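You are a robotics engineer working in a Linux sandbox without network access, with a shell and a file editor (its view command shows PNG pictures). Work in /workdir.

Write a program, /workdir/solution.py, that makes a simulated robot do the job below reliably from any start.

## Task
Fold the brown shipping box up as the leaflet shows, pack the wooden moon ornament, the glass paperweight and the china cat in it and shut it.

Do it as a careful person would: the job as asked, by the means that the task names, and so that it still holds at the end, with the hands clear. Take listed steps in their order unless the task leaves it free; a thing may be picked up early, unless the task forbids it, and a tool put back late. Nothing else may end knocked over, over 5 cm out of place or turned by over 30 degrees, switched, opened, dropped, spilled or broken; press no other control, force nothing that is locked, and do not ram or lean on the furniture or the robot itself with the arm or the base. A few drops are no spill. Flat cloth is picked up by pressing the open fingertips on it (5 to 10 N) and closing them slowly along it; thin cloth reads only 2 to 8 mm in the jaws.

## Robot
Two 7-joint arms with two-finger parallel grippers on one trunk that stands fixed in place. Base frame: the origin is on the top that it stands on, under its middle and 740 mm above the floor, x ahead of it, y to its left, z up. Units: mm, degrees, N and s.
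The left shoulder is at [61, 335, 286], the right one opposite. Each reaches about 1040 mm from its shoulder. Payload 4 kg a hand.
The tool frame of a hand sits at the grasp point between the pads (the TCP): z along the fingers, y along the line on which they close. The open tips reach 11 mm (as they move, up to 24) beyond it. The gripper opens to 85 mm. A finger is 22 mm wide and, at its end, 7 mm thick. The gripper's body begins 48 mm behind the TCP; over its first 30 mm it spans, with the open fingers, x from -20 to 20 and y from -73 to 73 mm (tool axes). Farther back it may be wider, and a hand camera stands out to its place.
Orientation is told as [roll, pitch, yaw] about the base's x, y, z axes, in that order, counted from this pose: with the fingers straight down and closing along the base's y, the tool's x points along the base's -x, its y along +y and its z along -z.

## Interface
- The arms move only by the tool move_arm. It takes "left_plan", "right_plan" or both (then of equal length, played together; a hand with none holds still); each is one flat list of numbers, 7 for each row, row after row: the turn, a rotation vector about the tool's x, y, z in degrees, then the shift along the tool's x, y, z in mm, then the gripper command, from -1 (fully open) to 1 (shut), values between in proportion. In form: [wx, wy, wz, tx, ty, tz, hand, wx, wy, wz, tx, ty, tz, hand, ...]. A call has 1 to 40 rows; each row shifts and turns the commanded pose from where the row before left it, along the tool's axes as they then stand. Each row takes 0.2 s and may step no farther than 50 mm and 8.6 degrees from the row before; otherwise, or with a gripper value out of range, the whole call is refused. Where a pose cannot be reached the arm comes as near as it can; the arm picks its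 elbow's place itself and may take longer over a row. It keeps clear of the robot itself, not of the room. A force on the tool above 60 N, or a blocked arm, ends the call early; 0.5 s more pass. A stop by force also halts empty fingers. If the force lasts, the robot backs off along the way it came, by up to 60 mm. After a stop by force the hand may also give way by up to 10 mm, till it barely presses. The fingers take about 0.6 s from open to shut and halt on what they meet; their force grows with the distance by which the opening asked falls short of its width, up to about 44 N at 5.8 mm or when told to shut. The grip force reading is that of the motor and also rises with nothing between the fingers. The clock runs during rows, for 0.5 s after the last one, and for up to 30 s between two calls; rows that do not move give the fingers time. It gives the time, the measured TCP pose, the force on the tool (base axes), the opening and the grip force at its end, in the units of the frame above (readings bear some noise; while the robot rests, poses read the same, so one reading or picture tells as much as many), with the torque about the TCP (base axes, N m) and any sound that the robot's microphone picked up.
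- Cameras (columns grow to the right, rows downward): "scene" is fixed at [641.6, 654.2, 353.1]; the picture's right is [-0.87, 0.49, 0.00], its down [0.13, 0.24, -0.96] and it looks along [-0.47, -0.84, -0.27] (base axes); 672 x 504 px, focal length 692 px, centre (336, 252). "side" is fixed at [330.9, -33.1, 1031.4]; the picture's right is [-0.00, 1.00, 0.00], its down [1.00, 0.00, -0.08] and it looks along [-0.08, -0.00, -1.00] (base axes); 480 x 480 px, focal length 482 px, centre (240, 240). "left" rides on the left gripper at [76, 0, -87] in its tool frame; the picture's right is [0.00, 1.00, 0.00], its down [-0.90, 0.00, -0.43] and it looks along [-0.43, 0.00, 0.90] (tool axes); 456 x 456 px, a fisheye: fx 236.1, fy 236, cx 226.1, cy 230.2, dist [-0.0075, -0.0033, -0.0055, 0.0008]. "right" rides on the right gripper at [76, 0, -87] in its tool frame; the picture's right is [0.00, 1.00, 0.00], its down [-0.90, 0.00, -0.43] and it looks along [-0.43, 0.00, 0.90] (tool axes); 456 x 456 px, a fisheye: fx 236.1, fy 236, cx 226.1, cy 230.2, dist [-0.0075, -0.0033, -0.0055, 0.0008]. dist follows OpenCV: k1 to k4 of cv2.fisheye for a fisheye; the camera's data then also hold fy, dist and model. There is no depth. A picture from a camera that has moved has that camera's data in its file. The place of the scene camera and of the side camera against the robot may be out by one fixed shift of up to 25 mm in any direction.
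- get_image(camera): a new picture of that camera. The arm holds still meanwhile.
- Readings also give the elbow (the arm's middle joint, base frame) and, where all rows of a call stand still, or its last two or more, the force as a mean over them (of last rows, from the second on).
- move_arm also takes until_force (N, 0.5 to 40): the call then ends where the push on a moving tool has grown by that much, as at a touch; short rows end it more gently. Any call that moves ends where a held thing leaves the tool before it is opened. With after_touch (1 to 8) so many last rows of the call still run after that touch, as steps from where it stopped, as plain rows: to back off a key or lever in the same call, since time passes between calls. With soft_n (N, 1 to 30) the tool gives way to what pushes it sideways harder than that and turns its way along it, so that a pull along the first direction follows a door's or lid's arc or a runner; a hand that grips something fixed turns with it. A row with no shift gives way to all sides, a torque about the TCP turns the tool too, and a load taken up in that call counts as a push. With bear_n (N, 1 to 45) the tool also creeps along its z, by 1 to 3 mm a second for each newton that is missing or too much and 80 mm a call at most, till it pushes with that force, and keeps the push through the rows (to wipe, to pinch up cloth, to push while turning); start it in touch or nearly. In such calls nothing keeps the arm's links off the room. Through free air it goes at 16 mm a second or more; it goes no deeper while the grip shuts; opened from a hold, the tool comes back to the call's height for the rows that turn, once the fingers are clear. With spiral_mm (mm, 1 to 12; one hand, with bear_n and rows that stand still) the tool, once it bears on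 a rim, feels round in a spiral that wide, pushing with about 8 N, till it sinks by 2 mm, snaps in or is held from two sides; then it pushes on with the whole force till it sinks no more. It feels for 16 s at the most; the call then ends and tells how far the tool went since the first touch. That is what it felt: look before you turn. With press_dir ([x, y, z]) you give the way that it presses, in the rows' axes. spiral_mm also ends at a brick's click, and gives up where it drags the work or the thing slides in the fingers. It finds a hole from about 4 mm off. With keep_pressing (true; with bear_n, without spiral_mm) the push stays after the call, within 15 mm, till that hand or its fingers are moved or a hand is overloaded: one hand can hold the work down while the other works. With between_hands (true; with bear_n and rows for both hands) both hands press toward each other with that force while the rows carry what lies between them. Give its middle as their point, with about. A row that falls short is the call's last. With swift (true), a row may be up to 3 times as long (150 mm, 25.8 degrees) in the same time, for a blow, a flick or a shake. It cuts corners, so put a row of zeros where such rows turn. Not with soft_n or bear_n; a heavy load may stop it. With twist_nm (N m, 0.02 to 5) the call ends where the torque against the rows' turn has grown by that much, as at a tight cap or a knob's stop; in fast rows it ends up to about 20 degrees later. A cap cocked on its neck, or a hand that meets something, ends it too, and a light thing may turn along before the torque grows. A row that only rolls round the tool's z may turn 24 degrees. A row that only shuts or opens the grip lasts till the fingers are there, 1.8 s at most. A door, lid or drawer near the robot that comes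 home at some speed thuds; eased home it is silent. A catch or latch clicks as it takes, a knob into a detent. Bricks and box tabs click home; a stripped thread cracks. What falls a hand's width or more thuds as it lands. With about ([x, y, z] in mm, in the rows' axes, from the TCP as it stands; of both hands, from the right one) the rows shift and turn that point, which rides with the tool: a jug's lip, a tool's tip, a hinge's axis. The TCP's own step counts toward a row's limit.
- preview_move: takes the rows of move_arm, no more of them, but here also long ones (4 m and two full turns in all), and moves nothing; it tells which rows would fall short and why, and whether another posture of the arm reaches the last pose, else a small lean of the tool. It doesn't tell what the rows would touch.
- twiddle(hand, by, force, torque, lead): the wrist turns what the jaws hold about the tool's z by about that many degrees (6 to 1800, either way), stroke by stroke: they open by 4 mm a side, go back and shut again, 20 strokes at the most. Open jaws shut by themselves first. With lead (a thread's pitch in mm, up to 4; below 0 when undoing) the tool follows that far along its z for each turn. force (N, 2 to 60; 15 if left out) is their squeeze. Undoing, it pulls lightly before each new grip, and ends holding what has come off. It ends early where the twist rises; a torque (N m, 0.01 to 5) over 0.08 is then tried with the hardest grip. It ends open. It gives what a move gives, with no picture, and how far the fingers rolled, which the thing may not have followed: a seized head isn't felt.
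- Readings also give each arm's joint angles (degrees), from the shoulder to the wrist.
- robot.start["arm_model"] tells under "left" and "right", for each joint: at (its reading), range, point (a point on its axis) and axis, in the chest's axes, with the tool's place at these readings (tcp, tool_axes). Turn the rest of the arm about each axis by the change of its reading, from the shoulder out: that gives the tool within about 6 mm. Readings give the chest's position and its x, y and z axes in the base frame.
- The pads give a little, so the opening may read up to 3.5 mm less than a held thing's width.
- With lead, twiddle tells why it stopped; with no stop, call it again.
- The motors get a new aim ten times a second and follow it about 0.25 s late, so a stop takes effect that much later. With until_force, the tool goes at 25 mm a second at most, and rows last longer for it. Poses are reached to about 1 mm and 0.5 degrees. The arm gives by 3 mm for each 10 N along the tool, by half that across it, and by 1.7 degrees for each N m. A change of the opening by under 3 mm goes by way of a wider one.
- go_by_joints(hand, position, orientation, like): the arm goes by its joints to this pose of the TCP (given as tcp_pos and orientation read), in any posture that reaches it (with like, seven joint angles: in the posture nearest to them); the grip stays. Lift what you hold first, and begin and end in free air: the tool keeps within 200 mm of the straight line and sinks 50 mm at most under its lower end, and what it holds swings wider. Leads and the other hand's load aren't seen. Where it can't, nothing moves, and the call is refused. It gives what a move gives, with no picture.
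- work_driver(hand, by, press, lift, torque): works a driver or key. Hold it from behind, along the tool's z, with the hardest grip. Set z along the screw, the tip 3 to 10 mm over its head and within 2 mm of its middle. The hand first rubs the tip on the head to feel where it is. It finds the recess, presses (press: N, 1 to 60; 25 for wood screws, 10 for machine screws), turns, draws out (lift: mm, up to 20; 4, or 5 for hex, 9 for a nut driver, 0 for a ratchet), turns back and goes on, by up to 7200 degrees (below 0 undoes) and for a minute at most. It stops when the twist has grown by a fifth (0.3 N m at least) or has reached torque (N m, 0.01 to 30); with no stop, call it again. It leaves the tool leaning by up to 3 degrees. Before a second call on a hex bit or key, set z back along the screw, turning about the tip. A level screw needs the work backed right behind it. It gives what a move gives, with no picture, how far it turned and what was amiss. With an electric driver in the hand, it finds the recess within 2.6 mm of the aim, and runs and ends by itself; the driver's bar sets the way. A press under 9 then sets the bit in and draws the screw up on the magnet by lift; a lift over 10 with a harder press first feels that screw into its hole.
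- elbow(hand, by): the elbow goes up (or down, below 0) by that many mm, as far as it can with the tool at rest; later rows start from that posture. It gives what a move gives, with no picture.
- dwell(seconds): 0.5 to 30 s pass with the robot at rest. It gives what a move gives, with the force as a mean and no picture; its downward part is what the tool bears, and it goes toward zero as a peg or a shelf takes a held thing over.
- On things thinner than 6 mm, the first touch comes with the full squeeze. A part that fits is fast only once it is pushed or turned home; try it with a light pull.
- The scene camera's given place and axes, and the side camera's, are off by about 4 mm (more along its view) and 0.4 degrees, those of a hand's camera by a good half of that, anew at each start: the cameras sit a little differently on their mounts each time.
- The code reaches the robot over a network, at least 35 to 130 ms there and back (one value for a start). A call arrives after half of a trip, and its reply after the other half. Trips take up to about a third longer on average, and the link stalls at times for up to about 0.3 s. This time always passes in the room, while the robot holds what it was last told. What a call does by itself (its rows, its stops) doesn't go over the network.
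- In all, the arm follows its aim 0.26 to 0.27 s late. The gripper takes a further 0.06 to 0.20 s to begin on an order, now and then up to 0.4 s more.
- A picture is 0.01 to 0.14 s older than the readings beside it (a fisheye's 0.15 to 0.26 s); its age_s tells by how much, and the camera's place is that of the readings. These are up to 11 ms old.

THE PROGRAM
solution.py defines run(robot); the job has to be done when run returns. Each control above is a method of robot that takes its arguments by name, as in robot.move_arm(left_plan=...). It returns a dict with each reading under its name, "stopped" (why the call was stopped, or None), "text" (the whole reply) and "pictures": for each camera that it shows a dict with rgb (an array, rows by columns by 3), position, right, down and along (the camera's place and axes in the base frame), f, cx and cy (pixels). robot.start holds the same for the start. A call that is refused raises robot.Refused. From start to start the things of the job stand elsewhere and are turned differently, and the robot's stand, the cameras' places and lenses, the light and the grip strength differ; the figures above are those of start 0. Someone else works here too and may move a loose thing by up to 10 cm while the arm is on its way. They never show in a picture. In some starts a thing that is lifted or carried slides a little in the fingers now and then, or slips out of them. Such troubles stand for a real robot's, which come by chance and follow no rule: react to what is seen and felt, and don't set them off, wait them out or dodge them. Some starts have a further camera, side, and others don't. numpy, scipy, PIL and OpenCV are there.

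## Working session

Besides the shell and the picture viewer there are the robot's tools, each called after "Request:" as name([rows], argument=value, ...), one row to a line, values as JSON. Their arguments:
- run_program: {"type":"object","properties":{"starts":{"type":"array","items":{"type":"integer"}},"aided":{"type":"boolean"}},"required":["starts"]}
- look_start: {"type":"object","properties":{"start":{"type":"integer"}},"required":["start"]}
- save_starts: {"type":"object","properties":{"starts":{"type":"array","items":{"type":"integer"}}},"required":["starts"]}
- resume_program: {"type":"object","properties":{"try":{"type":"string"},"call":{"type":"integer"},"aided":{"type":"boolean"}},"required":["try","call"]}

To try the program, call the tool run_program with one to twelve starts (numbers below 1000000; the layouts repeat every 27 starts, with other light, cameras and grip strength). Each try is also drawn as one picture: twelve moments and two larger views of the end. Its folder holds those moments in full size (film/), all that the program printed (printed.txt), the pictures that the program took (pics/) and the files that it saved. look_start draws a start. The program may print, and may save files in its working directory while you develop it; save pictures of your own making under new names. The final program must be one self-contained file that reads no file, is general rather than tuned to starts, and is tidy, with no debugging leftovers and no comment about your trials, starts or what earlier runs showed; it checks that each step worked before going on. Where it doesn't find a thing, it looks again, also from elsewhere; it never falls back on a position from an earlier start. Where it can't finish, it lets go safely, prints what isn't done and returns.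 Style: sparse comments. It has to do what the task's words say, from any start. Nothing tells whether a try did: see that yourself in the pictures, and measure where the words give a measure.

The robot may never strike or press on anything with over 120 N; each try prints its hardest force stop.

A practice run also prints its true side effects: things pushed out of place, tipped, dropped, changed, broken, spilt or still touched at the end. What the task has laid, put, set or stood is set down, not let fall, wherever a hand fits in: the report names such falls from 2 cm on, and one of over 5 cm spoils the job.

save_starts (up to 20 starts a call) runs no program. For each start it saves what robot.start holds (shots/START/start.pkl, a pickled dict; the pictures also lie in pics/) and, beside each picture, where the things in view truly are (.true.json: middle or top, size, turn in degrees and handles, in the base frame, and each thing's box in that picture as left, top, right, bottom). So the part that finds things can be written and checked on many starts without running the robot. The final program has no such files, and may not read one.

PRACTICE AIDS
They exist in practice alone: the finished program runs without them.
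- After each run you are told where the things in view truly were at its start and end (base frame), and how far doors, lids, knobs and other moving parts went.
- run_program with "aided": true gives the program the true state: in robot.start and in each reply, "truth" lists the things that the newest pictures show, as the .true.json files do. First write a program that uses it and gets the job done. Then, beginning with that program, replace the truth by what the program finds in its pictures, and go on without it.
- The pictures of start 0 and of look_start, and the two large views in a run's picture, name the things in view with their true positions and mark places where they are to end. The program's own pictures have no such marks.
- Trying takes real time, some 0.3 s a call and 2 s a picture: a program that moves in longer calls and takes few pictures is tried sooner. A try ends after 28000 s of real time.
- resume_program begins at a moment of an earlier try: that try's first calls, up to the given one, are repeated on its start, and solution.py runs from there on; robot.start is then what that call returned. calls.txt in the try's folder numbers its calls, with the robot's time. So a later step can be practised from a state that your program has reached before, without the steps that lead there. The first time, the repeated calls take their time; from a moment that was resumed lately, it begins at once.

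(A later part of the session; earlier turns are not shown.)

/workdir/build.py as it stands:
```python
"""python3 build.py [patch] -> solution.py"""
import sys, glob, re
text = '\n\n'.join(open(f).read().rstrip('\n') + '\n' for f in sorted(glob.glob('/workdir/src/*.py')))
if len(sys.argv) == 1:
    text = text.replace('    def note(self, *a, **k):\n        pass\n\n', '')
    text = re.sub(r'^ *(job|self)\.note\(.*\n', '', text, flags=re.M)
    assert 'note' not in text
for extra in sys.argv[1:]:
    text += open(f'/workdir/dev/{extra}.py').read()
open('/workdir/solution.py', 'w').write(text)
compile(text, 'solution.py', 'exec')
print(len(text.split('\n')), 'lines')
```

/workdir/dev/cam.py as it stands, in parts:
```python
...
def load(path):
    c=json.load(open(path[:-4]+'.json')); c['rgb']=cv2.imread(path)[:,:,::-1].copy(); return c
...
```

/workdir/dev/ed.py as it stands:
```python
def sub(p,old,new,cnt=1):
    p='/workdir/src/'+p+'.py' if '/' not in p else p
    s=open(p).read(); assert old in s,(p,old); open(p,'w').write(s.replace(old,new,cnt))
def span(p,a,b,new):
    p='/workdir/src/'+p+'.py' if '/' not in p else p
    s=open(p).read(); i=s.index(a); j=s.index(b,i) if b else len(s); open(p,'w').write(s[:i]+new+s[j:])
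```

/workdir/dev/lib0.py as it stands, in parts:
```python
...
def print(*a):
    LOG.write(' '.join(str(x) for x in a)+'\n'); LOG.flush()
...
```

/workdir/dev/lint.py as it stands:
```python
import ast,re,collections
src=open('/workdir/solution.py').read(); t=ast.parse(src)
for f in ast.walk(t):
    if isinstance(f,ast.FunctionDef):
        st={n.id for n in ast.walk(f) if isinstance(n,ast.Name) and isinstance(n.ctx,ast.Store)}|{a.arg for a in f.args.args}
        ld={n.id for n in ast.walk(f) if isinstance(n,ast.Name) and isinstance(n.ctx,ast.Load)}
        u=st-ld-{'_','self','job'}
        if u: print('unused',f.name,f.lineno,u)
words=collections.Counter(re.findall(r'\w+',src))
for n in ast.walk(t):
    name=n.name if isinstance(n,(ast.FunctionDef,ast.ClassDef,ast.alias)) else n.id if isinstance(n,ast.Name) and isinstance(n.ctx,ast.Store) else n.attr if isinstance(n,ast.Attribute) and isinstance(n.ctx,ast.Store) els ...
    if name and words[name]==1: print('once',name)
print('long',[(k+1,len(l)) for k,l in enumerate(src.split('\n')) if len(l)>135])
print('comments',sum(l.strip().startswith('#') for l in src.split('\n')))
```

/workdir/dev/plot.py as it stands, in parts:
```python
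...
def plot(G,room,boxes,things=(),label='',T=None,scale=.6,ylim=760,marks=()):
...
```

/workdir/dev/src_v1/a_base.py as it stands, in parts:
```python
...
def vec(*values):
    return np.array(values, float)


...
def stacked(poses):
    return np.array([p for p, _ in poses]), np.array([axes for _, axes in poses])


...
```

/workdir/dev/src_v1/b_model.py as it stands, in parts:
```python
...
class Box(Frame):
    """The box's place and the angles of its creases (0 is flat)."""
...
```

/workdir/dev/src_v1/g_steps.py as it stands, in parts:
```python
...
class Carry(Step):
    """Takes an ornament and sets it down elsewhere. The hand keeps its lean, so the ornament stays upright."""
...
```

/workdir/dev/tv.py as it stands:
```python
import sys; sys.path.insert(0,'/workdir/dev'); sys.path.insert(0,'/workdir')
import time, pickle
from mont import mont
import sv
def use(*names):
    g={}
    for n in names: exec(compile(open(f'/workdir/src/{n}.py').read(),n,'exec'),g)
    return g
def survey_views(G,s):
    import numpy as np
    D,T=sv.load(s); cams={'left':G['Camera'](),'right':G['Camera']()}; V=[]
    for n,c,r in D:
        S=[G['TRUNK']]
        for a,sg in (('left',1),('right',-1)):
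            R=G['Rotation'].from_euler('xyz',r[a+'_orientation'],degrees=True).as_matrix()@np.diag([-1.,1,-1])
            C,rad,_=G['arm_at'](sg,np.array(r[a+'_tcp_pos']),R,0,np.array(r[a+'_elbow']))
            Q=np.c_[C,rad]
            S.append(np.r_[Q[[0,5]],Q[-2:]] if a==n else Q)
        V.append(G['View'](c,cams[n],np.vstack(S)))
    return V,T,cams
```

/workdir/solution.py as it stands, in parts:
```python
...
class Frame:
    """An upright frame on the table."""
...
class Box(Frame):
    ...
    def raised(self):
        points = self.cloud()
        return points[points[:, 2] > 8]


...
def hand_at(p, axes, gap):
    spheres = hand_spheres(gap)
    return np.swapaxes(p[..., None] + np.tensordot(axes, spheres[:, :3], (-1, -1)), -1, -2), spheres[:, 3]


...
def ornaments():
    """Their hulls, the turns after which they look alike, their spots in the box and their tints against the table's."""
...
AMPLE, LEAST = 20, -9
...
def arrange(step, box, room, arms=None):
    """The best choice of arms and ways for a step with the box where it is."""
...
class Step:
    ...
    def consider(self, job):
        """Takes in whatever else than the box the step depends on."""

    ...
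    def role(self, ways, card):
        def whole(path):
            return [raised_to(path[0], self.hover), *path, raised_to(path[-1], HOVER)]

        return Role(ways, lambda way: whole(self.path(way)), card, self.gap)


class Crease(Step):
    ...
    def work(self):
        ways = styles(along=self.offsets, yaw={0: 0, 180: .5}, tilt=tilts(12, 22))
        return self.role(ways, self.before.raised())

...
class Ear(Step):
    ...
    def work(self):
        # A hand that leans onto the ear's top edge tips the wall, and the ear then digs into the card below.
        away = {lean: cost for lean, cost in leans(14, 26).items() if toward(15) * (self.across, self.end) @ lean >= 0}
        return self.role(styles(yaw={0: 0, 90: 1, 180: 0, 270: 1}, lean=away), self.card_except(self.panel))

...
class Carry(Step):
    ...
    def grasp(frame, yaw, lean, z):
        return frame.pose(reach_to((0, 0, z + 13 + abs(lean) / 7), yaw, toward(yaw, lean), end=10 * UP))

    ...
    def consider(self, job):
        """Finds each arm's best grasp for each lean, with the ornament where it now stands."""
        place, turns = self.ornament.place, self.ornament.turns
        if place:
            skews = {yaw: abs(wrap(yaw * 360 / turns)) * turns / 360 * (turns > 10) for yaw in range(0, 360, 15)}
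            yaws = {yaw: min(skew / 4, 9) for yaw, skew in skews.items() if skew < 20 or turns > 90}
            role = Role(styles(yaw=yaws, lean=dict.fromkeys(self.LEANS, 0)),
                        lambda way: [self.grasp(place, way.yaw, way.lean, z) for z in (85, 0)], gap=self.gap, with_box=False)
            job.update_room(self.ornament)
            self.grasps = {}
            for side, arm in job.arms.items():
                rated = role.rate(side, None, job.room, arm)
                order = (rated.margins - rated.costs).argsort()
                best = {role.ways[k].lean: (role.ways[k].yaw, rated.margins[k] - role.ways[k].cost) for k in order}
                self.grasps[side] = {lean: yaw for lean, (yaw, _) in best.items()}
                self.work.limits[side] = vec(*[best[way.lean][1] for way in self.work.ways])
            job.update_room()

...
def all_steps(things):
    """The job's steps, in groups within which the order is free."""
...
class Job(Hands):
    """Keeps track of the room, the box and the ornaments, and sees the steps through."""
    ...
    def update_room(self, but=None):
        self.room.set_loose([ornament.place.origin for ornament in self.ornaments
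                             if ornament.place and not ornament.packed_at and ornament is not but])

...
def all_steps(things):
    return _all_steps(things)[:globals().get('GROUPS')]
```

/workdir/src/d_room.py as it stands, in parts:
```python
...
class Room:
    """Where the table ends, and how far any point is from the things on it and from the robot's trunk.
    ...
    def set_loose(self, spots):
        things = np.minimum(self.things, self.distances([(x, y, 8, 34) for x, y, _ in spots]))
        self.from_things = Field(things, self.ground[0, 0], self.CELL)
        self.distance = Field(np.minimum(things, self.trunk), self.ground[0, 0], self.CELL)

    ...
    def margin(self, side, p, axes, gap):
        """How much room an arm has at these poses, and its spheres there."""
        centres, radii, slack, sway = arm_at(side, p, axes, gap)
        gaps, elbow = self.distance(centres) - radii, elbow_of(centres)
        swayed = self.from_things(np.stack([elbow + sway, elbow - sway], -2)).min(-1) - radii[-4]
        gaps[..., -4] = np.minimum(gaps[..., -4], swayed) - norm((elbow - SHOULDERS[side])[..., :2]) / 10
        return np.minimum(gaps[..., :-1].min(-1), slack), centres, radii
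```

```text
truly, parts that move: brown shipping box right side turns from 90 (shut) to 0 (open) degrees: 0 at the start, 0 to 157.5 on the way, 89.8 at the end; brown shipping box right back ear turns from 90 (shut) to 0 (open) degrees: 0 at the start, -68.1 to 159.4 on the way, 89.7 at the end; brown shipping box lid flap turns from 90 (shut) to 0 (open) degrees: 0 at the start, 0 to 172 on the way, 98.7 at the end; brown shipping box right lid wing turns from 90 (shut) to 0 (open) degrees: 0 at the start, 0 to 94.5 on the way, 87.6 at the end; brown shipping box back wall turns from 90 (shut) to 0 (open) degrees: -0 at the start, -0.3 to 90.6 on the way, 90.1 at the end; brown shipping box right front ear turns from 90 (shut) to 0 (open) degrees: -0 at the start, -68.2 to 148.6 on the way, 89.6 at the end; brown shipping box front wall turns from 90 (shut) to 0 (open) degrees: -0 at the start, -0.1 to 90.6 on the way, 89.4 at the end; brown shipping box lid turns from 90 (shut) to 0 (open) degrees: 0 at the start, -0.8 to 92.6 on the way, 92.6 at the end
The box is folded, packed and shut.

start 363: the program ran to its end; ended at 1127 s after 801 calls; force stops 0; side effects: none; picture: runs/093_start363/film.png
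truly, at the start (base frame, mm): brown shipping box middle [106.0, -154.0, 2.0], turned 179.0 degrees; wooden moon ornament middle [295.0, -585.0, 14.0], turned 103.0 degrees; brown shipping box inside top [106.0, -156.0, 3.0], turned 179.0 degrees; glass paperweight middle [135.0, -581.0, 16.0], turned -175.0 degrees; china cat middle [49.0, -558.0, 14.0], turned -64.0 degrees; wide tower middle [145.0, -820.0, 47.0], turned -90.0 degrees; model tree middle [65.0, -820.0, 22.0], turned -90.0 degrees; large dome middle [65.0, -895.0, 30.0], turned -90.0 degrees; short tower middle [145.0, -895.0, 28.0], turned -90.0 degrees; small dome middle [-15.0, -895.0, 26.0], turned -90.0 degrees; large dome middle [65.0, -970.0, 30.0], turned -90.0 degrees; tall tower middle [225.0, -895.0, 39.0], turned -90.0 degrees; small dome middle [-15.0, -970.0, 26.0], turned -90.0 degrees; leaflet middle [391.0, -297.0, 133.0], turned -94.0 degrees; leaflet middle [424.0, -960.0, 133.0], turned -90.0 degrees; brown shipping box left front ear middle [229.0, -53.0, 2.0], turned to -0.0 degrees (shut 90.0, open 0.0)
truly, at the end (base frame, mm): brown shipping box middle [301.0, 192.0, 2.0], turned 173.0 degrees; brown shipping box inside top [301.0, 191.0, 3.0], turned 173.0 degrees; glass paperweight middle [248.0, 220.0, 19.0], turned 38.0 degrees; china cat middle [299.0, 166.0, 17.0], turned 166.0 degrees; leaflet middle [391.0, -297.0, 133.0], turned -94.0 degrees; brown shipping box lid middle [300.0, 188.0, 43.0], turned to 92.0 degrees (shut 90.0, open 0.0); brown shipping box wall top middle [309.0, 265.0, 47.0], turned to 87.0 degrees (shut 90.0, open 0.0); brown shipping box left lid wing middle [395.0, 179.0, 26.0], turned to 87.6 degrees (shut 90.0, open 0.0); brown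 shipping box back wall middle [292.0, 116.0, 24.0], turned to 90.5 degrees (shut 90.0, open 0.0); brown shipping box left back ear middle [365.0, 111.0, 24.0], turned to 90.0 degrees (shut 90.0, open 0.0); brown shipping box left side middle [399.0, 181.0, 24.0], turned to 89.5 degrees (shut 90.0, open 0.0); brown shipping box inner wall middle [309.0, 262.0, 25.0], turned to 92.0 degrees (shut 90.0, open 0.0); brown shipping box lid flap middle [308.0, 255.0, 22.0], turned to 97.9 degrees (shut 90.0, open 0.0); brown shipping box left front ear middle [379.0, 257.0, 24.0], turned to 89.6 degrees (shut 90.0, open 0.0); brown shipping box front wall middle [310.0, 269.0, 24.0], turned to 89.4 degrees (shut 90.0, open 0.0); brown shipping box right back ear middle [219.0, 128.0, 24.0], turned to 90.0 degrees (shut 90.0, open 0.0)
truly, parts that move: brown shipping box left front ear turns from 90 (shut) to 0 (open) degrees: -0 at the start, -53.4 to 157.5 on the way, 89.6 at the end; brown shipping box left lid wing turns from 90 (shut) to 0 (open) degrees: 0 at the start, 0 to 102 on the way, 87.6 at the end; brown shipping box lid flap turns from 90 (shut) to 0 (open) degrees: 0 at the start, 0 to 171 on the way, 97.9 at the end; brown shipping box lid turns from 90 (shut) to 0 (open) degrees: 0 at the start, -0.7 to 92 on the way, 92 at the end; brown shipping box left back ear turns from 90 (shut) to 0 (open) degrees: 0 at the start, -53.4 to 163.3 on the way, 90 at the end; brown shipping box back wall turns from 90 (shut) to 0 (open) degrees: -0 at the start, -0.7 to 90.6 on the way, 90.5 at the end; brown shipping box right lid wing turns from 90 (shut) to 0 (open) degrees: 0 at the start, 0 to 100.1 on the way, 87.6 at the end; brown shipping box left side turns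 from 90 (shut) to 0 (open) degrees: 0 at the start, 0 to 153 on the way, 89.5 at the end
The box is folded, packed and shut.

start 313: the program ran to its end; ended at 900 s after 610 calls; force stops 0; side effects: none; picture: runs/093_start313/film.png
truly, at the start (base frame, mm): brown shipping box middle [197.0, 133.0, 2.0], turned 154.0 degrees; wooden moon ornament middle [302.0, -107.0, 14.0], turned -56.0 degrees; brown shipping box inside top [196.0, 132.0, 3.0], turned 154.0 degrees; glass paperweight middle [150.0, -320.0, 16.0], turned -74.0 degrees; china cat middle [188.0, -211.0, 14.0], turned -128.0 degrees; leaflet middle [494.0, -15.0, 133.0], turned -87.0 degrees; brown shipping box left front ear middle [350.0, 173.0, 2.0], turned to -0.0 degrees (shut 90.0, open 0.0); brown shipping box left side middle [307.0, 81.0, 2.0], turned to 0.0 degrees (shut 90.0, open 0.0); brown shipping box front wall middle [240.0, 223.0, 2.0], turned to -0.0 degrees (shut 90.0, open 0.0); brown shipping box wall top middle [251.0, 246.0, 2.0], turned to -0.0 degrees (shut 90.0, open 0.0); brown shipping box inner wall middle [262.0, 269.0, 2.0], turned to 0.0 degrees (shut 90.0, open 0.0); brown shipping box left back ear middle [264.0, -8.0, 2.0], turned to 0.0 degrees (shut 90.0, open 0.0); wide tower middle [195.0, -520.0, 47.0], turned -90.0 degrees; brown shipping box left lid wing middle [213.0, -92.0, 2.0], turned to 0.0 degrees (shut 90.0, open 0.0); brown shipping box back wall middle [154.0, 44.0, 2.0], turned to -0.0 degrees (shut 90.0, open 0.0); tall tower middle [275.0, -595.0, 39.0], turned -90.0 degrees
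truly, at the end (base frame, mm): brown shipping box middle [313.0, 341.0, 2.0], turned 110.0 degrees; wooden moon ornament middle [344.0, 296.0, 17.0], turned -161.0 degrees; brown shipping box inside top [311.0, 340.0, 3.0], turned 110.0 degrees; glass paperweight middle [309.0, 395.0, 19.0], turned -148.0 degrees; china cat middle [283.0, 329.0, 17.0], turned 98.0 degrees; brown shipping box left lid wing middle [343.0, 251.0, 26.0], turned to 87.6 degrees (shut 90.0, open 0.0); brown shipping box left side middle [347.0, 248.0, 24.0], turned to 89.4 degrees (shut 90.0, open 0.0); brown shipping box left back ear middle [270.0, 246.0, 24.0], turned to 90.0 degrees (shut 90.0, open 0.0); leaflet middle [494.0, -15.0, 133.0], turned -87.0 degrees; brown shipping box lid middle [308.0, 339.0, 43.0], turned to 92.2 degrees (shut 90.0, open 0.0); brown shipping box left front ear middle [406.0, 300.0, 24.0], turned to 89.6 degrees (shut 90.0, open 0.0); brown shipping box wall top middle [382.0, 366.0, 47.0], turned to 88.6 degrees (shut 90.0, open 0.0); brown shipping box back wall middle [241.0, 315.0, 24.0], turned to 90.5 degrees (shut 90.0, open 0.0); brown shipping box inner wall middle [378.0, 365.0, 25.0], turned to 90.5 degrees (shut 90.0, open 0.0); brown shipping box lid flap middle [373.0, 363.0, 22.0], turned to 96.4 degrees (shut 90.0, open 0.0); brown shipping box front wall middle [385.0, 368.0, 24.0], turned to 89.3 degrees (shut 90.0, open 0.0)
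truly, parts that move: brown shipping box left front ear turns from 90 (shut) to 0 (open) degrees: -0 at the start, -44.4 to 158.4 on the way, 89.6 at the end; brown shipping box left side turns from 90 (shut) to 0 (open) degrees: 0 at the start, 0 to 150.5 on the way, 89.4 at the end; brown shipping box front wall turns from 90 (shut) to 0 (open) degrees: -0 at the start, -0 to 90.8 on the way, 89.3 at the end; brown shipping box wall top turns from 90 (shut) to 0 (open) degrees: -0 at the start, -0.1 to 93.9 on the way, 88.6 at the end; brown shipping box inner wall turns from 90 (shut) to 0 (open) degrees: 0 at the start, 0 to 108.3 on the way, 90.5 at the end; brown shipping box left back ear turns from 90 (shut) to 0 (open) degrees: 0 at the start, -44.3 to 157.4 on the way, 90 at the end; brown shipping box left lid wing turns from 90 (shut) to 0 (open) degrees: 0 at the start, 0 to 94.8 on the way, 87.6 at the end; brown shipping box back wall turns from 90 (shut) to 0 (open) degrees: -0 at the start, -0.5 to 90.5 on the way, 90.5 at the end
The box is folded, packed and shut.

start 320: the program ran to its end; ended at 1340 s after 894 calls; force stops 0; side effects: none; picture: runs/093_start320/film.png
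truly, at the start (base frame, mm): brown shipping box middle [10.0, 166.0, 2.0], turned -173.0 degrees; wooden moon ornament middle [216.0, -253.0, 14.0], turned -92.0 degrees; brown shipping box inside top [10.0, 164.0, 3.0], turned -173.0 degrees; glass paperweight middle [237.0, -141.0, 16.0], turned 67.0 degrees; china cat middle [77.0, -180.0, 14.0], turned 15.0 degrees; leaflet middle [359.0, 133.0, 133.0], turned -87.0 degrees; leaflet middle [424.0, -610.0, 133.0], turned -90.0 degrees; brown shipping box left back ear middle [142.0, 82.0, 2.0], turned to 0.0 degrees (shut 90.0, open 0.0); brown shipping box left side middle [131.0, 180.0, 2.0], turned to 0.0 degrees (shut 90.0, open 0.0); brown shipping box left lid wing middle [144.0, -16.0, 2.0], turned to 0.0 degrees (shut 90.0, open 0.0); brown shipping box left front ear middle [118.0, 281.0, 2.0], turned to -0.0 degrees (shut 90.0, open 0.0); tall tower middle [225.0, -545.0, 39.0], turned -90.0 degrees
truly, at the end (base frame, mm): brown shipping box middle [214.0, -174.0, 2.0], turned 128.0 degrees; wooden moon ornament middle [264.0, -210.0, 17.0], turned -52.0 degrees; brown shipping box inside top [213.0, -175.0, 3.0], turned 128.0 degrees; glass paperweight middle [193.0, -121.0, 19.0], turned 100.0 degrees; china cat middle [189.0, -192.0, 17.0], turned -60.0 degrees; leaflet middle [359.0, 133.0, 133.0], turned -87.0 degrees; brown shipping box wall top middle [272.0, -129.0, 47.0], turned to 85.3 degrees (shut 90.0, open 0.0); brown shipping box left front ear middle [316.0, -185.0, 24.0], turned to 89.6 degrees (shut 90.0, open 0.0); brown shipping box lid middle [211.0, -178.0, 44.0], turned to 92.2 degrees (shut 90.0, open 0.0); brown shipping box inner wall middle [269.0, -131.0, 25.0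], turned to 93.8 degrees (shut 90.0, open 0.0); brown shipping box front wall middle [275.0, -127.0, 24.0], turned to 89.4 degrees (shut 90.0, open 0.0); brown shipping box lid flap middle [264.0, -136.0, 23.0], turned to 98.4 degrees (shut 90.0, open 0.0); brown shipping box left lid wing middle [271.0, -251.0, 27.0], turned to 87.5 degrees (shut 90.0, open 0.0); brown shipping box left side middle [276.0, -253.0, 24.0], turned to 89.4 degrees (shut 90.0, open 0.0); brown shipping box right front ear middle [229.0, -74.0, 24.0], turned to 89.6 degrees (shut 90.0, open 0.0); brown shipping box left back ear middle [203.0, -278.0, 24.0], turned to 90.3 degrees (shut 90.0, open 0.0)
truly, parts that move: brown shipping box left back ear turns from 90 (shut) to 0 (open) degrees: 0 at the start, -22.9 to 149.5 on the way, 90.3 at the end; brown shipping box left side turns from 90 (shut) to 0 (open) degrees: 0 at the start, 0 to 144.2 on the way, 89.4 at the end; brown shipping box left lid wing turns from 90 (shut) to 0 (open) degrees: 0 at the start, 0 to 105.6 on the way, 87.5 at the end; brown shipping box left front ear turns from 90 (shut) to 0 (open) degrees: -0 at the start, -16.7 to 153.9 on the way, 89.6 at the end; brown shipping box lid flap turns from 90 (shut) to 0 (open) degrees: 0 at the start, 0 to 171.4 on the way, 98.4 at the end; brown shipping box lid turns from 90 (shut) to 0 (open) degrees: 0 at the start, -0.8 to 92.2 on the way, 92.2 at the end; brown shipping box right lid wing turns from 90 (shut) to 0 (open) degrees: 0 at the start, 0 to 94.2 on the way, 87.6 at the end; brown shipping box back wall turns from 90 (shut) to 0 (open) degrees: -0 at the start, -0.2 to 90 on the way, 90 at the end
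While setting the wooden moon ornament aside: stopped in row 14 (left hand): the held thing left the tool; the commanded pose is now the measured one.
The box is folded, packed and shut.

start 392: the program ran to its end; ended at 990 s after 673 calls; force stops 0; side effects: none; picture: runs/093_start392/film.png
truly, at the start (base frame, mm): brown shipping box middle [300.0, -214.0, 2.0], turned -3.0 degrees; wooden moon ornament middle [219.0, 183.0, 14.0], turned 17.0 degrees; brown shipping box inside top [300.0, -212.0, 3.0], turned -3.0 degrees; glass paperweight middle [37.0, 155.0, 16.0], turned -104.0 degrees; china cat middle [266.0, 364.0, 14.0], turned 180.0 degrees; brown shipping box right back ear middle [427.0, -122.0, 2.0], turned to 0.0 degrees (shut 90.0, open 0.0); brown shipping box right side middle [422.0, -220.0, 2.0], turned to 0.0 degrees (shut 90.0, open 0.0); brown shipping box back wall middle [305.0, -115.0, 2.0], turned to -0.0 degrees (shut 90.0, open 0.0); brown shipping box right lid wing middle [422.0, -24.0, 2.0], turned to 0.0 degrees (shut 90.0, open 0.0); brown shipping box right front ear middle [416.0, -322.0, 2.0], turned to -0.0 degrees (shut 90.0, open 0.0); brown shipping box lid middle [310.0, -21.0, 2.0], turned to 0.0 degrees (shut 90.0, open 0.0); brown shipping box front wall middle [295.0, -313.0, 2.0], turned to -0.0 degrees (shut 90.0, open 0.0); brown shipping box wall top middle [294.0, -339.0, 2.0], turned to -0.0 degrees (shut 90.0, open 0.0); brown shipping box inner wall middle [293.0, -365.0, 2.0], turned to 0.0 degrees (shut 90.0, open 0.0); brown shipping box left back ear middle [184.0, -109.0, 2.0], turned to 0.0 degrees (shut 90.0, open 0.0); brown shipping box left side middle [179.0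, -208.0, 2.0], turned to 0.0 degrees (shut 90.0, open 0.0)
truly, at the end (base frame, mm): brown shipping box middle [334.0, -214.0, 2.0], turned 56.0 degrees; wooden moon ornament middle [319.0, -268.0, 17.0], turned 144.0 degrees; brown shipping box inside top [332.0, -213.0, 3.0], turned 56.0 degrees; glass paperweight middle [380.0, -176.0, 19.0], turned -54.0 degrees; china cat middle [314.0, -197.0, 17.0], turned -73.0 degrees; brown shipping box lid middle [329.0, -211.0, 44.0], turned to 92.7 degrees (shut 90.0, open 0.0); brown shipping box wall top middle [394.0, -255.0, 47.0], turned to 87.2 degrees (shut 90.0, open 0.0); brown shipping box right lid wing middle [385.0, -133.0, 26.0], turned to 87.6 degrees (shut 90.0, open 0.0); brown shipping box back wall middle [270.0, -170.0, 24.0], turned to 89.7 degrees (shut 90.0, open 0.0); brown shipping box right back ear middle [315.0, -111.0, 24.0], turned to 89.6 degrees (shut 90.0, open 0.0); brown shipping box right side middle [390.0, -132.0, 24.0], turned to 89.4 degrees (shut 90.0, open 0.0); brown shipping box inner wall middle [391.0, -253.0, 25.0], turned to 91.9 degrees (shut 90.0, open 0.0); brown shipping box lid flap middle [385.0, -249.0, 23.0], turned to 97.6 degrees (shut 90.0, open 0.0); brown shipping box right front ear middle [434.0, -197.0, 24.0], turned to 89.6 degrees (shut 90.0, open 0.0); brown shipping box front wall middle [397.0, -257.0, 24.0], turned to 89.4 degrees (shut 90.0, open 0.0); brown shipping box left back ear middle [232.0, -232.0, 23.0], turned to 89.5 degrees (shut 90.0, open 0.0)
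truly, parts that move: brown shipping box right back ear turns from 90 (shut) to 0 (open) degrees: 0 at the start, -46.9 to 151.7 on the way, 89.6 at the end; brown shipping box right side turns from 90 (shut) to 0 (open) degrees: 0 at the start, 0 to 151.2 on the way, 89.4 at the end; brown shipping box back wall turns from 90 (shut) to 0 (open) degrees: -0 at the start, -0.3 to 90.6 on the way, 89.7 at the end; brown shipping box right lid wing turns from 90 (shut) to 0 (open) degrees: 0 at the start, 0 to 109.9 on the way, 87.6 at the end; brown shipping box right front ear turns from 90 (shut) to 0 (open) degrees: -0 at the start, -47 to 151.2 on the way, 89.6 at the end; brown shipping box lid turns from 90 (shut) to 0 (open) degrees: 0 at the start, -0.9 to 92.7 on the way, 92.7 at the end; brown shipping box front wall turns from 90 (shut) to 0 (open) degrees: -0 at the start, -0.1 to 90.8 on the way, 89.4 at the end; brown shipping box wall top turns from 90 (shut) to 0 (open) degrees: -0 at the start, -0.2 to 93.3 on the way, 87.2 at the end
Looking again, as the box was moved.
The box is folded, packed and shut.
```

```bash
cd /workdir; python3 build.py; grep -n "moon\| carry \| grasp \| set " runs/093_start374/log.txt | cut -c1-210 | sed -n 1,40p; grep -B3 -A1 "STOP" runs/093_start374/log.txt runs/093_start357/log.txt -h | cut -c1-230; cat > dev/lf2.py <<'EOF'
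from fp import *
ims=[]
for r in '093_start374','093_start357','093_start305','093_start391':
    d='/workdir/runs/'+r; R=pickle.load(open(d+'/room.pkl','rb')); room=Room(); room.things=R['things'].astype(np.float32)*2-R['off']; room.front,room.rear=R['front'],R['rear']
    last=None
    for f in sorted(glob.glob(d+'/look*.pkl')):
        T=pickle.load(open(f,'rb'))['truth']; t=T.get('leaflet')
        if t and abs(t['centre'][1])<400:
            TT={'leaflet':t}
            if (t['centre'],t['yaw'])!=last: last=t['centre'],t['yaw']; print(r,f[-11:],last,t['tilt'])
    ims.append(plot(G,room,[Box(*R['box'])],[vec(*p[:2],0) for p in R['ornaments'] if p],r,T=TT,scale=.4))
cv2.imwrite('/workdir/m1.png',np.vstack([np.hstack(ims[:2]),np.hstack(ims[2:])]))
EOF
cd dev; python3 lf2.py
```

```text
2378 lines
2:#27 42s carry plan={score=9.9 margin=20.0 side=-1 work={yaw=90 lean=24} help={spot=0}} yaw=0 
3:#31 53s sight name=wooden moon ornament share=0.85 place=[214 -251 86] TRUE [216.0, -253.0, 14.0] -92.0 0
4:#33 54s sight name=wooden moon ornament share=0.88 place=[214 -251 86] TRUE [216.0, -253.0, 14.0] -92.0 0
5:#35 59s grasp gap=48.1 force=(-0,-0,0) 
7:#44 72s set z=-1.7 gap=48.1 
9:#48 76s sight name=wooden moon ornament share=0.84 place=[479 -300 0] TRUE [479.0, -299.0, 14.0] 0.0 0
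10:#48 76s DONE setting the wooden moon ornament aside [9 167 186.5] TRUE [10 166 -173.0]
11:#48 76s carry plan={score=16.4 margin=19.3 side=1 work={yaw=315 lean=0} help={spot=0}} yaw=300 
14:#59 91s grasp gap=48.0 force=(0,-0,-0) 
16:#70 109s set z=-3.8 gap=48.0 
20:#74 113s carry plan={score=17.6 margin=20.0 side=1 work={yaw=0 lean=12} help={spot=1}} yaw=0 
23:#85 133s grasp gap=38.9 force=(-0,-0,-0) 
25:#97 154s set z=-2.7 gap=38.9 
229:#715 1115s options step=packing the wooden moon ornament least=0 now=0 best=() 
230:#715 1115s carry plan={score=14.6 margin=20.0 side=-1 work={yaw=0 lean=12} help={spot=0}} yaw=90 
231:#723 1128s sight name=wooden moon ornament share=0.84 place=[479 -300 0] TRUE [479.0, -299.0, 14.0] 0.0 0
232:#725 1130s sight name=wooden moon ornament share=0.87 place=[478 -300 0] TRUE [479.0, -299.0, 14.0] 0.0 0
233:#726 1132s PRINT While packing the wooden moon ornament: a finger came down on something.
235:#730 1135s sight name=wooden moon ornament share=0.82 place=[478 -300 4] TRUE [479.0, -299.0, 14.0] 0.0 0
236:#730 1135s FAILED packing the wooden moon ornament [366 -237 71.8 RS=91 LS=91 RFE=98 LFE=94 RBE=87 LBE=84 FW=88 WT=70 IW=92 BW=41 FL=98 RW=49 LW=46] TRUE [367 -239 72.0 RS=90 LS=90 RFE=90 LFE=90 RBE=88 LBE=
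237:#730 1135s options step=packing the wooden moon ornament least=0 now=0 best=() 
238:#730 1135s carry plan={score=17.3 margin=20.0 side=-1 work={yaw=0 lean=12} help={spot=0}} yaw=90 
239:#733 1140s sight name=wooden moon ornament share=0.83 place=[478 -300 88] TRUE [479.0, -299.0, 14.0] 0.0 0
240:#735 1142s sight name=wooden moon ornament share=0.86 place=[479 -301 2] TRUE [479.0, -299.0, 14.0] 0.0 0
241:#736 1144s PRINT While packing the wooden moon ornament: a finger came down on something.
243:#740 1147s sight name=wooden moon ornament share=0.81 place=[479 -299 2] TRUE [479.0, -299.0, 14.0] 0.0 0
244:#740 1147s FAILED packing the wooden moon ornament [362 -235 71.0 RS=91 LS=91 RFE=98 LFE=94 RBE=87 LBE=84 FW=88 WT=70 IW=92 BW=40 FL=98 RW=50 LW=46] TRUE [362 -238 71.0 RS=90 LS=90 RFE=90 LFE=90 RBE=88 LBE=
245:#740 1147s options step=packing the wooden moon ornament least=0 now=0 best=() 
246:#740 1147s carry plan={score=17.3 margin=20.0 side=-1 work={yaw=0 lean=12} help={spot=0}} yaw=90 
247:#743 1153s sight name=wooden moon ornament share=0.84 place=[478 -300 0] TRUE [479.0, -299.0, 14.0] 0.0 0
248:#745 1155s sight name=wooden moon ornament share=0.86 place=[478 -300 86] TRUE [479.0, -299.0, 14.0] 0.0 0
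249:#747 1160s grasp gap=48.0 force=(-1,0,5) 
251:#754 1168s set z=3.7 gap=48.0 
253:#758 1172s sight name=wooden moon ornament share=0.91 place=[357 -289 70] TRUE [359.0, -287.0, 17.0] -18.0 0
254:#758 1172s DONE packing the wooden moon ornament [361 -236 72.1 RS=91 LS=91 RFE=98 LFE=94 RBE=88 LBE=85 FW=89 WT=69 IW=92 BW=31 FL=98 RW=51 LW=46] TRUE [361 -237 72.0 RS=90 LS=90 RFE=90 LFE=90 RBE=88 LBE=86
256:#758 1172s carry plan={score=14.0 margin=18.8 side=1 work={yaw=180 lean=0} help={spot=2}} yaw=300 
259:#769 1194s grasp gap=47.8 force=(0,0,0) 
261:#785 1218s set z=-0.90 gap=47.8 
266:#789 1223s carry plan={score=18.0 margin=19.2 side=1 work={yaw=180 lean=0} help={spot=2}} yaw=0 
268:#801 1247s carry plan={score=15.1 margin=19.1 side=1 work={yaw=90 lean=0} help={spot=2}} yaw=180 
#491 766s roll at=(-49,5) force=(-1,1,1) gap=42.3 TRUE [222 -197 60.0 RS=90 LS=90 RFE=90 LFE=90 RBE=88 LBE=86 FW=88 WT=87 IW=68]
#492 767s roll at=(-53,4) force=(0,3,0) gap=37.2 TRUE [222 -197 60.0 RS=90 LS=90 RFE=90 LFE=90 RBE=88 LBE=86 FW=88 WT=87 IW=72]
#493 768s roll at=(-57,4) force=(0,4,1) gap=28.8 TRUE [222 -198 60.0 RS=90 LS=90 RFE=90 LFE=90 RBE=88 LBE=86 FW=88 WT=87 IW=76]
#494 770s STOP stopped in row 3 (left hand): the force on the tool passed its limit at 60 N (the readings are from after the stop); the commanded pose is now the measured one
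#494 770s PRINT While locking the front: stopped in row 3 (left hand): the force on the tool passed its limit at 60 N (the readings are from after the stop); the commanded pose is now the measured one.
--
#78 120s locate box=[250 382 185.3 LS=13] share=0.97 TRUE [250 381 -175.0 LS=13]
#84 125s locate box=[250 387 185.2 LS=11] share=0.97 TRUE [250 386 -175.0 LS=13]
#88 132s edge beyond=-3.7 give=14.2 ground=0.91 force=20.2 
#91 138s STOP stopped in row 7 (right hand): the force on the tool passed its limit at 60 N (the readings are from after the stop); the commanded pose is now the measured one
#91 138s PRINT While folding the left side up: stopped in row 7 (right hand): the force on the tool passed its limit at 60 N (the readings are from after the stop); the commanded pose is now the measured one.
--
#367 541s roll at=(-43,18) force=(-0,-0,1) gap=42.8 TRUE [266 286 171.0 RS=90 LS=89 RFE=89 LFE=89 RBE=87 LBE=87 FW=85 WT=76 IW=55]
#368 542s roll at=(-49,5) force=(-1,3,1) gap=42.3 TRUE [266 286 171.0 RS=90 LS=89 RFE=89 LFE=89 RBE=87 LBE=87 FW=86 WT=75 IW=68]
#369 544s roll at=(-53,4) force=(-0,4,0) gap=37.3 TRUE [266 288 171.0 RS=90 LS=89 RFE=89 LFE=89 RBE=87 LBE=87 FW=86 WT=76 IW=71]
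#370 545s STOP stopped in row 3 (left hand): the held thing left the tool; the commanded pose is now the measured one
#370 545s roll at=(-57,4) force=(0,1,-0) gap=29.3 TRUE [266 289 171.0 RS=90 LS=89 RFE=90 LFE=89 RBE=87 LBE=87 FW=88 WT=84 IW=72]
--
#547 800s sight name=glass paperweight share=0.93 place=[101 -131 2] TRUE [101.0, -130.0, 16.0] -104.0 0
#549 802s sight name=glass paperweight share=0.94 place=[101 -131 4] TRUE [101.0, -130.0, 16.0] -104.0 0
#551 807s grasp gap=47.7 force=(0,0,-0) 
#554 810s STOP stopped in row 3 (right hand): the held thing left the tool; the commanded pose is now the measured one
#554 810s PRINT While packing the glass paperweight: stopped in row 3 (right hand): the held thing left the tool; the commanded pose is now the measured one.
093_start374 look010.pkl ([359.0, 133.0, 133.0], -87.0) 0
093_start357 look010.pkl ([503.0, 151.0, 133.0], -94.0) 0
093_start357 look110.pkl ([504.0, 151.0, 133.0], -94.0) 0
093_start305 look009.pkl ([376.0, 149.0, 133.0], -100.0) 0
093_start391 look408.pkl ([-193.0, -92.0, 133.0], 101.0) 0
```

View /workdir/m1.png

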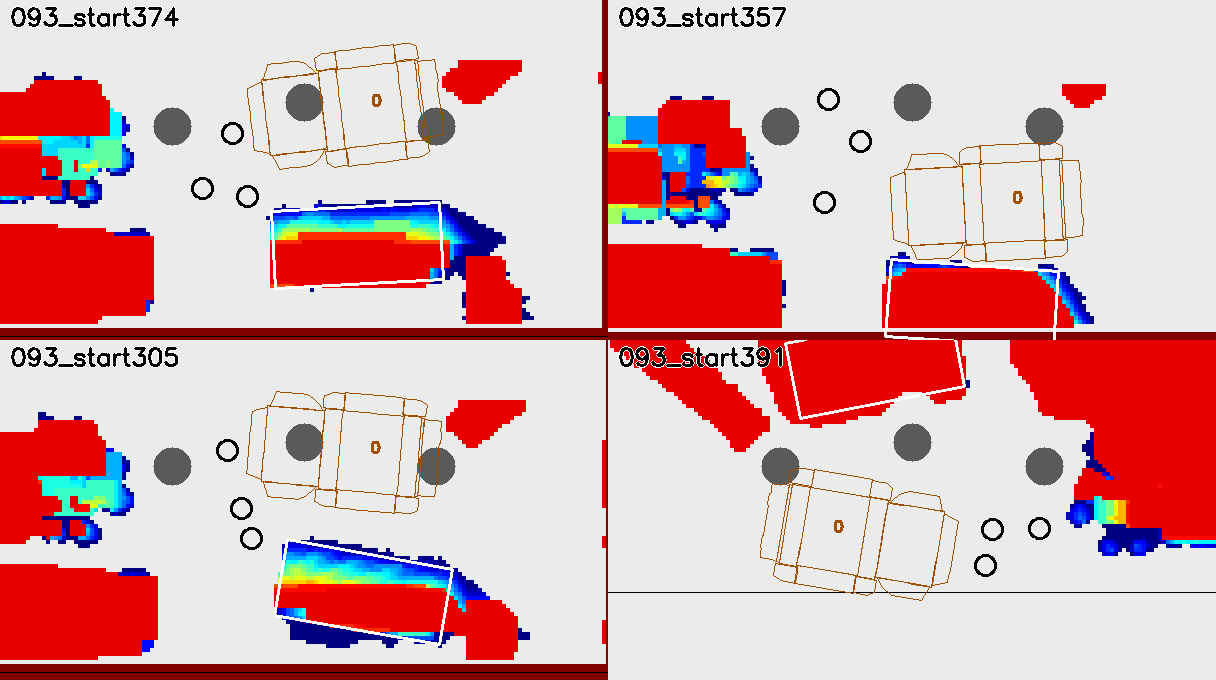

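```bash
cd /workdir; cat > dev/e.py <<'EOF'
from ed import *
sub('g_steps','''            job.update_room(self.ornament)
            self.grasps = {}
''','''            if len(walls := job.box.raised()):
                centres, radii = hand_at(role.p, role.axes, self.gap)
                role.costs += np.maximum(10 + radii - cKDTree(walls).query(centres)[0], 0).max((1, 2))
            job.update_room(self.ornament)
            self.grasps = {}
''')
EOF
cd dev; cat > gq.py <<'EOF'
from fp import *
import json
out={}
for d in sorted(glob.glob('/workdir/runs/093*')+glob.glob('/workdir/runs/083*')):
    R=pickle.load(open(d+'/room.pkl','rb')); room=Room(); room.things=R['things'].astype(np.float32)*2-R['off']; room.front,room.rear=R['front'],R['rear']
    things=ornaments(); steps={s.name:s for s in sum(all_steps(things),[])}
    for f in sorted(glob.glob(d+'/state*.pkl')):
        S=pickle.load(open(f,'rb'))
        if not S['step'].startswith('packing'): continue
        job=Job.__new__(Job); job.room,job.ornaments,job.box=room,things,Box(*S['box'][0],S['box'][1])
        for o,(p,at) in zip(things,S['things']): o.place,o.packed_at=p and Frame(*p),at
        job.arms={s:SimpleNamespace(side=s,aim=a[0]) for s,a in S['arms'].items()}
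        st=steps[S['step']]
        if not st.ornament.place: continue
        st.consider(job); plan=arrange(st,job.box,room,job.arms); yaw=st.grasps[plan.side][plan.work.lean]
        c,r=hand_at(*st.grasp(st.ornament.place,yaw,plan.work.lean,0),78)
        out[f[14:]]=(plan.side,plan.work.lean,yaw,round(plan.margin),round((cKDTree(job.box.raised()).query(c)[0]-r).min()))
json.dump(out,open(sys.argv[1],'w'))
EOF
python3 gq.py /tmp/a.json; python3 e.py; python3 gq.py /tmp/b.json; python3 -c "
import json;a=json.load(open('/tmp/a.json'));b=json.load(open('/tmp/b.json'));print(len(a))
for k in a:
    if a[k]!=b[k] or b[k][4]<10: print(k,a[k],b[k])"; cd ..; python3 build.py; python3 dev/lint.py; cp solution.py dev/clean_v3.py
```

```text
73
093_start374/state715.pkl [-1, 12, 90, 20, -11] [-1, 24, 90, 20, -8]
093_start374/state730.pkl [-1, 12, 90, 20, -9] [-1, 12, 90, 20, -9]
093_start374/state740.pkl [-1, 12, 90, 20, -4] [-1, 12, 90, 20, -4]
2381 lines
once run
once numpy
once __call__
long []
comments 19
```

```bash
cd /workdir/dev; cat > gq2.py <<'EOF'
from fp import *
d='/workdir/runs/093_start374'
R=pickle.load(open(d+'/room.pkl','rb')); room=Room(); room.things=R['things'].astype(np.float32)*2-R['off']; room.front,room.rear=R['front'],R['rear']; room.set_loose([])
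S=pickle.load(open(d+'/state715.pkl','rb')); box=Box(*S['box'][0],S['box'][1]); pl=Frame(*S['things'][0][0]); tree=cKDTree(box.raised())
for lean in 0,12,-12,24:
    row=[]
    for yaw in 0,15,75,90,105,165,180,195,255,270,345:
        P=stacked([Carry.grasp(pl,yaw,lean,z) for z in (85,0)]); c,r=hand_at(*P,70)
        row.append((yaw,round(room.margin(-1,*P,70)[0].min()),round((tree.query(c)[0]-r).min())))
    print(lean,row)
EOF
python3 gq2.py
```

```text
0 [(0, 9, 15), (15, 11, 6), (75, 28, -6), (90, 28, -7), (105, 28, -4), (165, -3, 25), (180, -18, 15), (195, -11, 6), (255, -23, -6), (270, -26, -7), (345, 11, 25)]
12 [(0, -4, 24), (15, -1, 14), (75, 35, -6), (90, 32, -8), (105, 28, -5), (165, 10, 16), (180, -15, 7), (195, -3, 0), (255, -26, -8), (270, -26, -4), (345, -1, 35)]
-12 [(0, 9, 7), (15, 7, 0), (75, -23, -8), (90, -25, -4), (105, -23, 0), (165, -9, 35), (180, -19, 24), (195, -15, 14), (255, -2, -6), (270, -3, -8), (345, 15, 16)]
24 [(0, -54, 26), (15, -54, 17), (75, 34, -9), (90, 38, -8), (105, 33, -8), (165, -10, 7), (180, -20, -1), (195, -16, -6), (255, -50, -8), (270, -50, -4), (345, -54, 36)]
```

```bash
cd /workdir; cat > dev/e.py <<'EOF'
from ed import *
sub('g_steps','''                role.costs += np.maximum(10 + radii - cKDTree(walls).query(centres)[0], 0).max((1, 2))
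''','''                clear = (cKDTree(walls).query(centres)[0] - radii).min((1, 2))
                role.limits = dict.fromkeys(job.arms, np.clip(2 * clear + 4, -3, AMPLE))
''')
EOF
cd dev; python3 e.py; python3 gq.py /tmp/b.json; python3 -c "
import json;a=json.load(open('/tmp/a.json'));b=json.load(open('/tmp/b.json'));print(len(a))
for k in a:
    if a[k]!=b[k] or b[k][4]<10: print(k,a[k],b[k])"; cd ..; python3 build.py; python3 dev/lint.py; cp solution.py dev/clean_v3.py; diff dev/clean_v1.py solution.py
```

```text
73
093_start374/state715.pkl [-1, 12, 90, 20, -11] [-1, 0, 0, 9, 14]
093_start374/state730.pkl [-1, 12, 90, 20, -9] [-1, 0, 0, 10, 13]
093_start374/state740.pkl [-1, 12, 90, 20, -4] [-1, 0, 0, 10, 19]
2382 lines
once run
once numpy
once __call__
long []
comments 19
349c349
<         self.colour = logs[..., :2] - logs[..., 1:]
---
>         self.colour, self.glare = logs[..., :2] - logs[..., 1:], self.rgb.max(2) > 250
391c391
<         """How much redder and how much yellower than the table each pixel is."""
---
>         """How much redder and how much yellower than the table each pixel is. In glare the red reads too low."""
393c393,394
<         return np.moveaxis(colour - self.camera.table, 2, 0)
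---
>         red, yellow = np.moveaxis(colour - self.camera.table, 2, 0)
>         return np.where(self.glare, np.maximum(red, -.015), red), yellow
426c427
<     """For each point, the number of views that show it in their mask and the number that show it at all."""
---
>     """For each point, the number of views that show it in their mask and the number that can tell."""
429c430
<         found = view.sample(view.clear * (1 + mask), view.project(points))
---
>         found = view.sample(view.clear * np.where(mask, 2, ~view.glare), view.project(points))
533c534
<             region, colour = view.clear, cv2.GaussianBlur(view.colour, (0, 0), 1.5)
---
>             region, colour = view.clear & ~view.glare, cv2.GaussianBlur(view.colour, (0, 0), 1.5)
600a602
>     telling = [mask | view.clear & ~view.glare for view, mask in zip(views, masks)]
604c606,607
<         shapes = [view.fill([cv2.convexHull(view.project(hull).astype(np.float32))[:, 0]]) * view.clear for view in views]
---
>         shapes = [view.fill([cv2.convexHull(view.project(hull).astype(np.float32))[:, 0]]) * part
>                   for view, part in zip(views, telling)]
1702a1706,1709
>             if len(walls := job.box.raised()):
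>                 centres, radii = hand_at(role.p, role.axes, self.gap)
>                 clear = (cKDTree(walls).query(centres)[0] - radii).min((1, 2))
>                 role.limits = dict.fromkeys(job.arms, np.clip(2 * clear + 4, -3, AMPLE))
2162,2163c2169,2170
<         self.box = fit_box(views, self.box, {}, calibrate=True, reaches=(5, 4))[0]
<         self.take_stock(views)
---
>             self.box = fit_box(views, self.box, {}, calibrate=True, reaches=(5, 4))[0]
>             self.take_stock(views)
```

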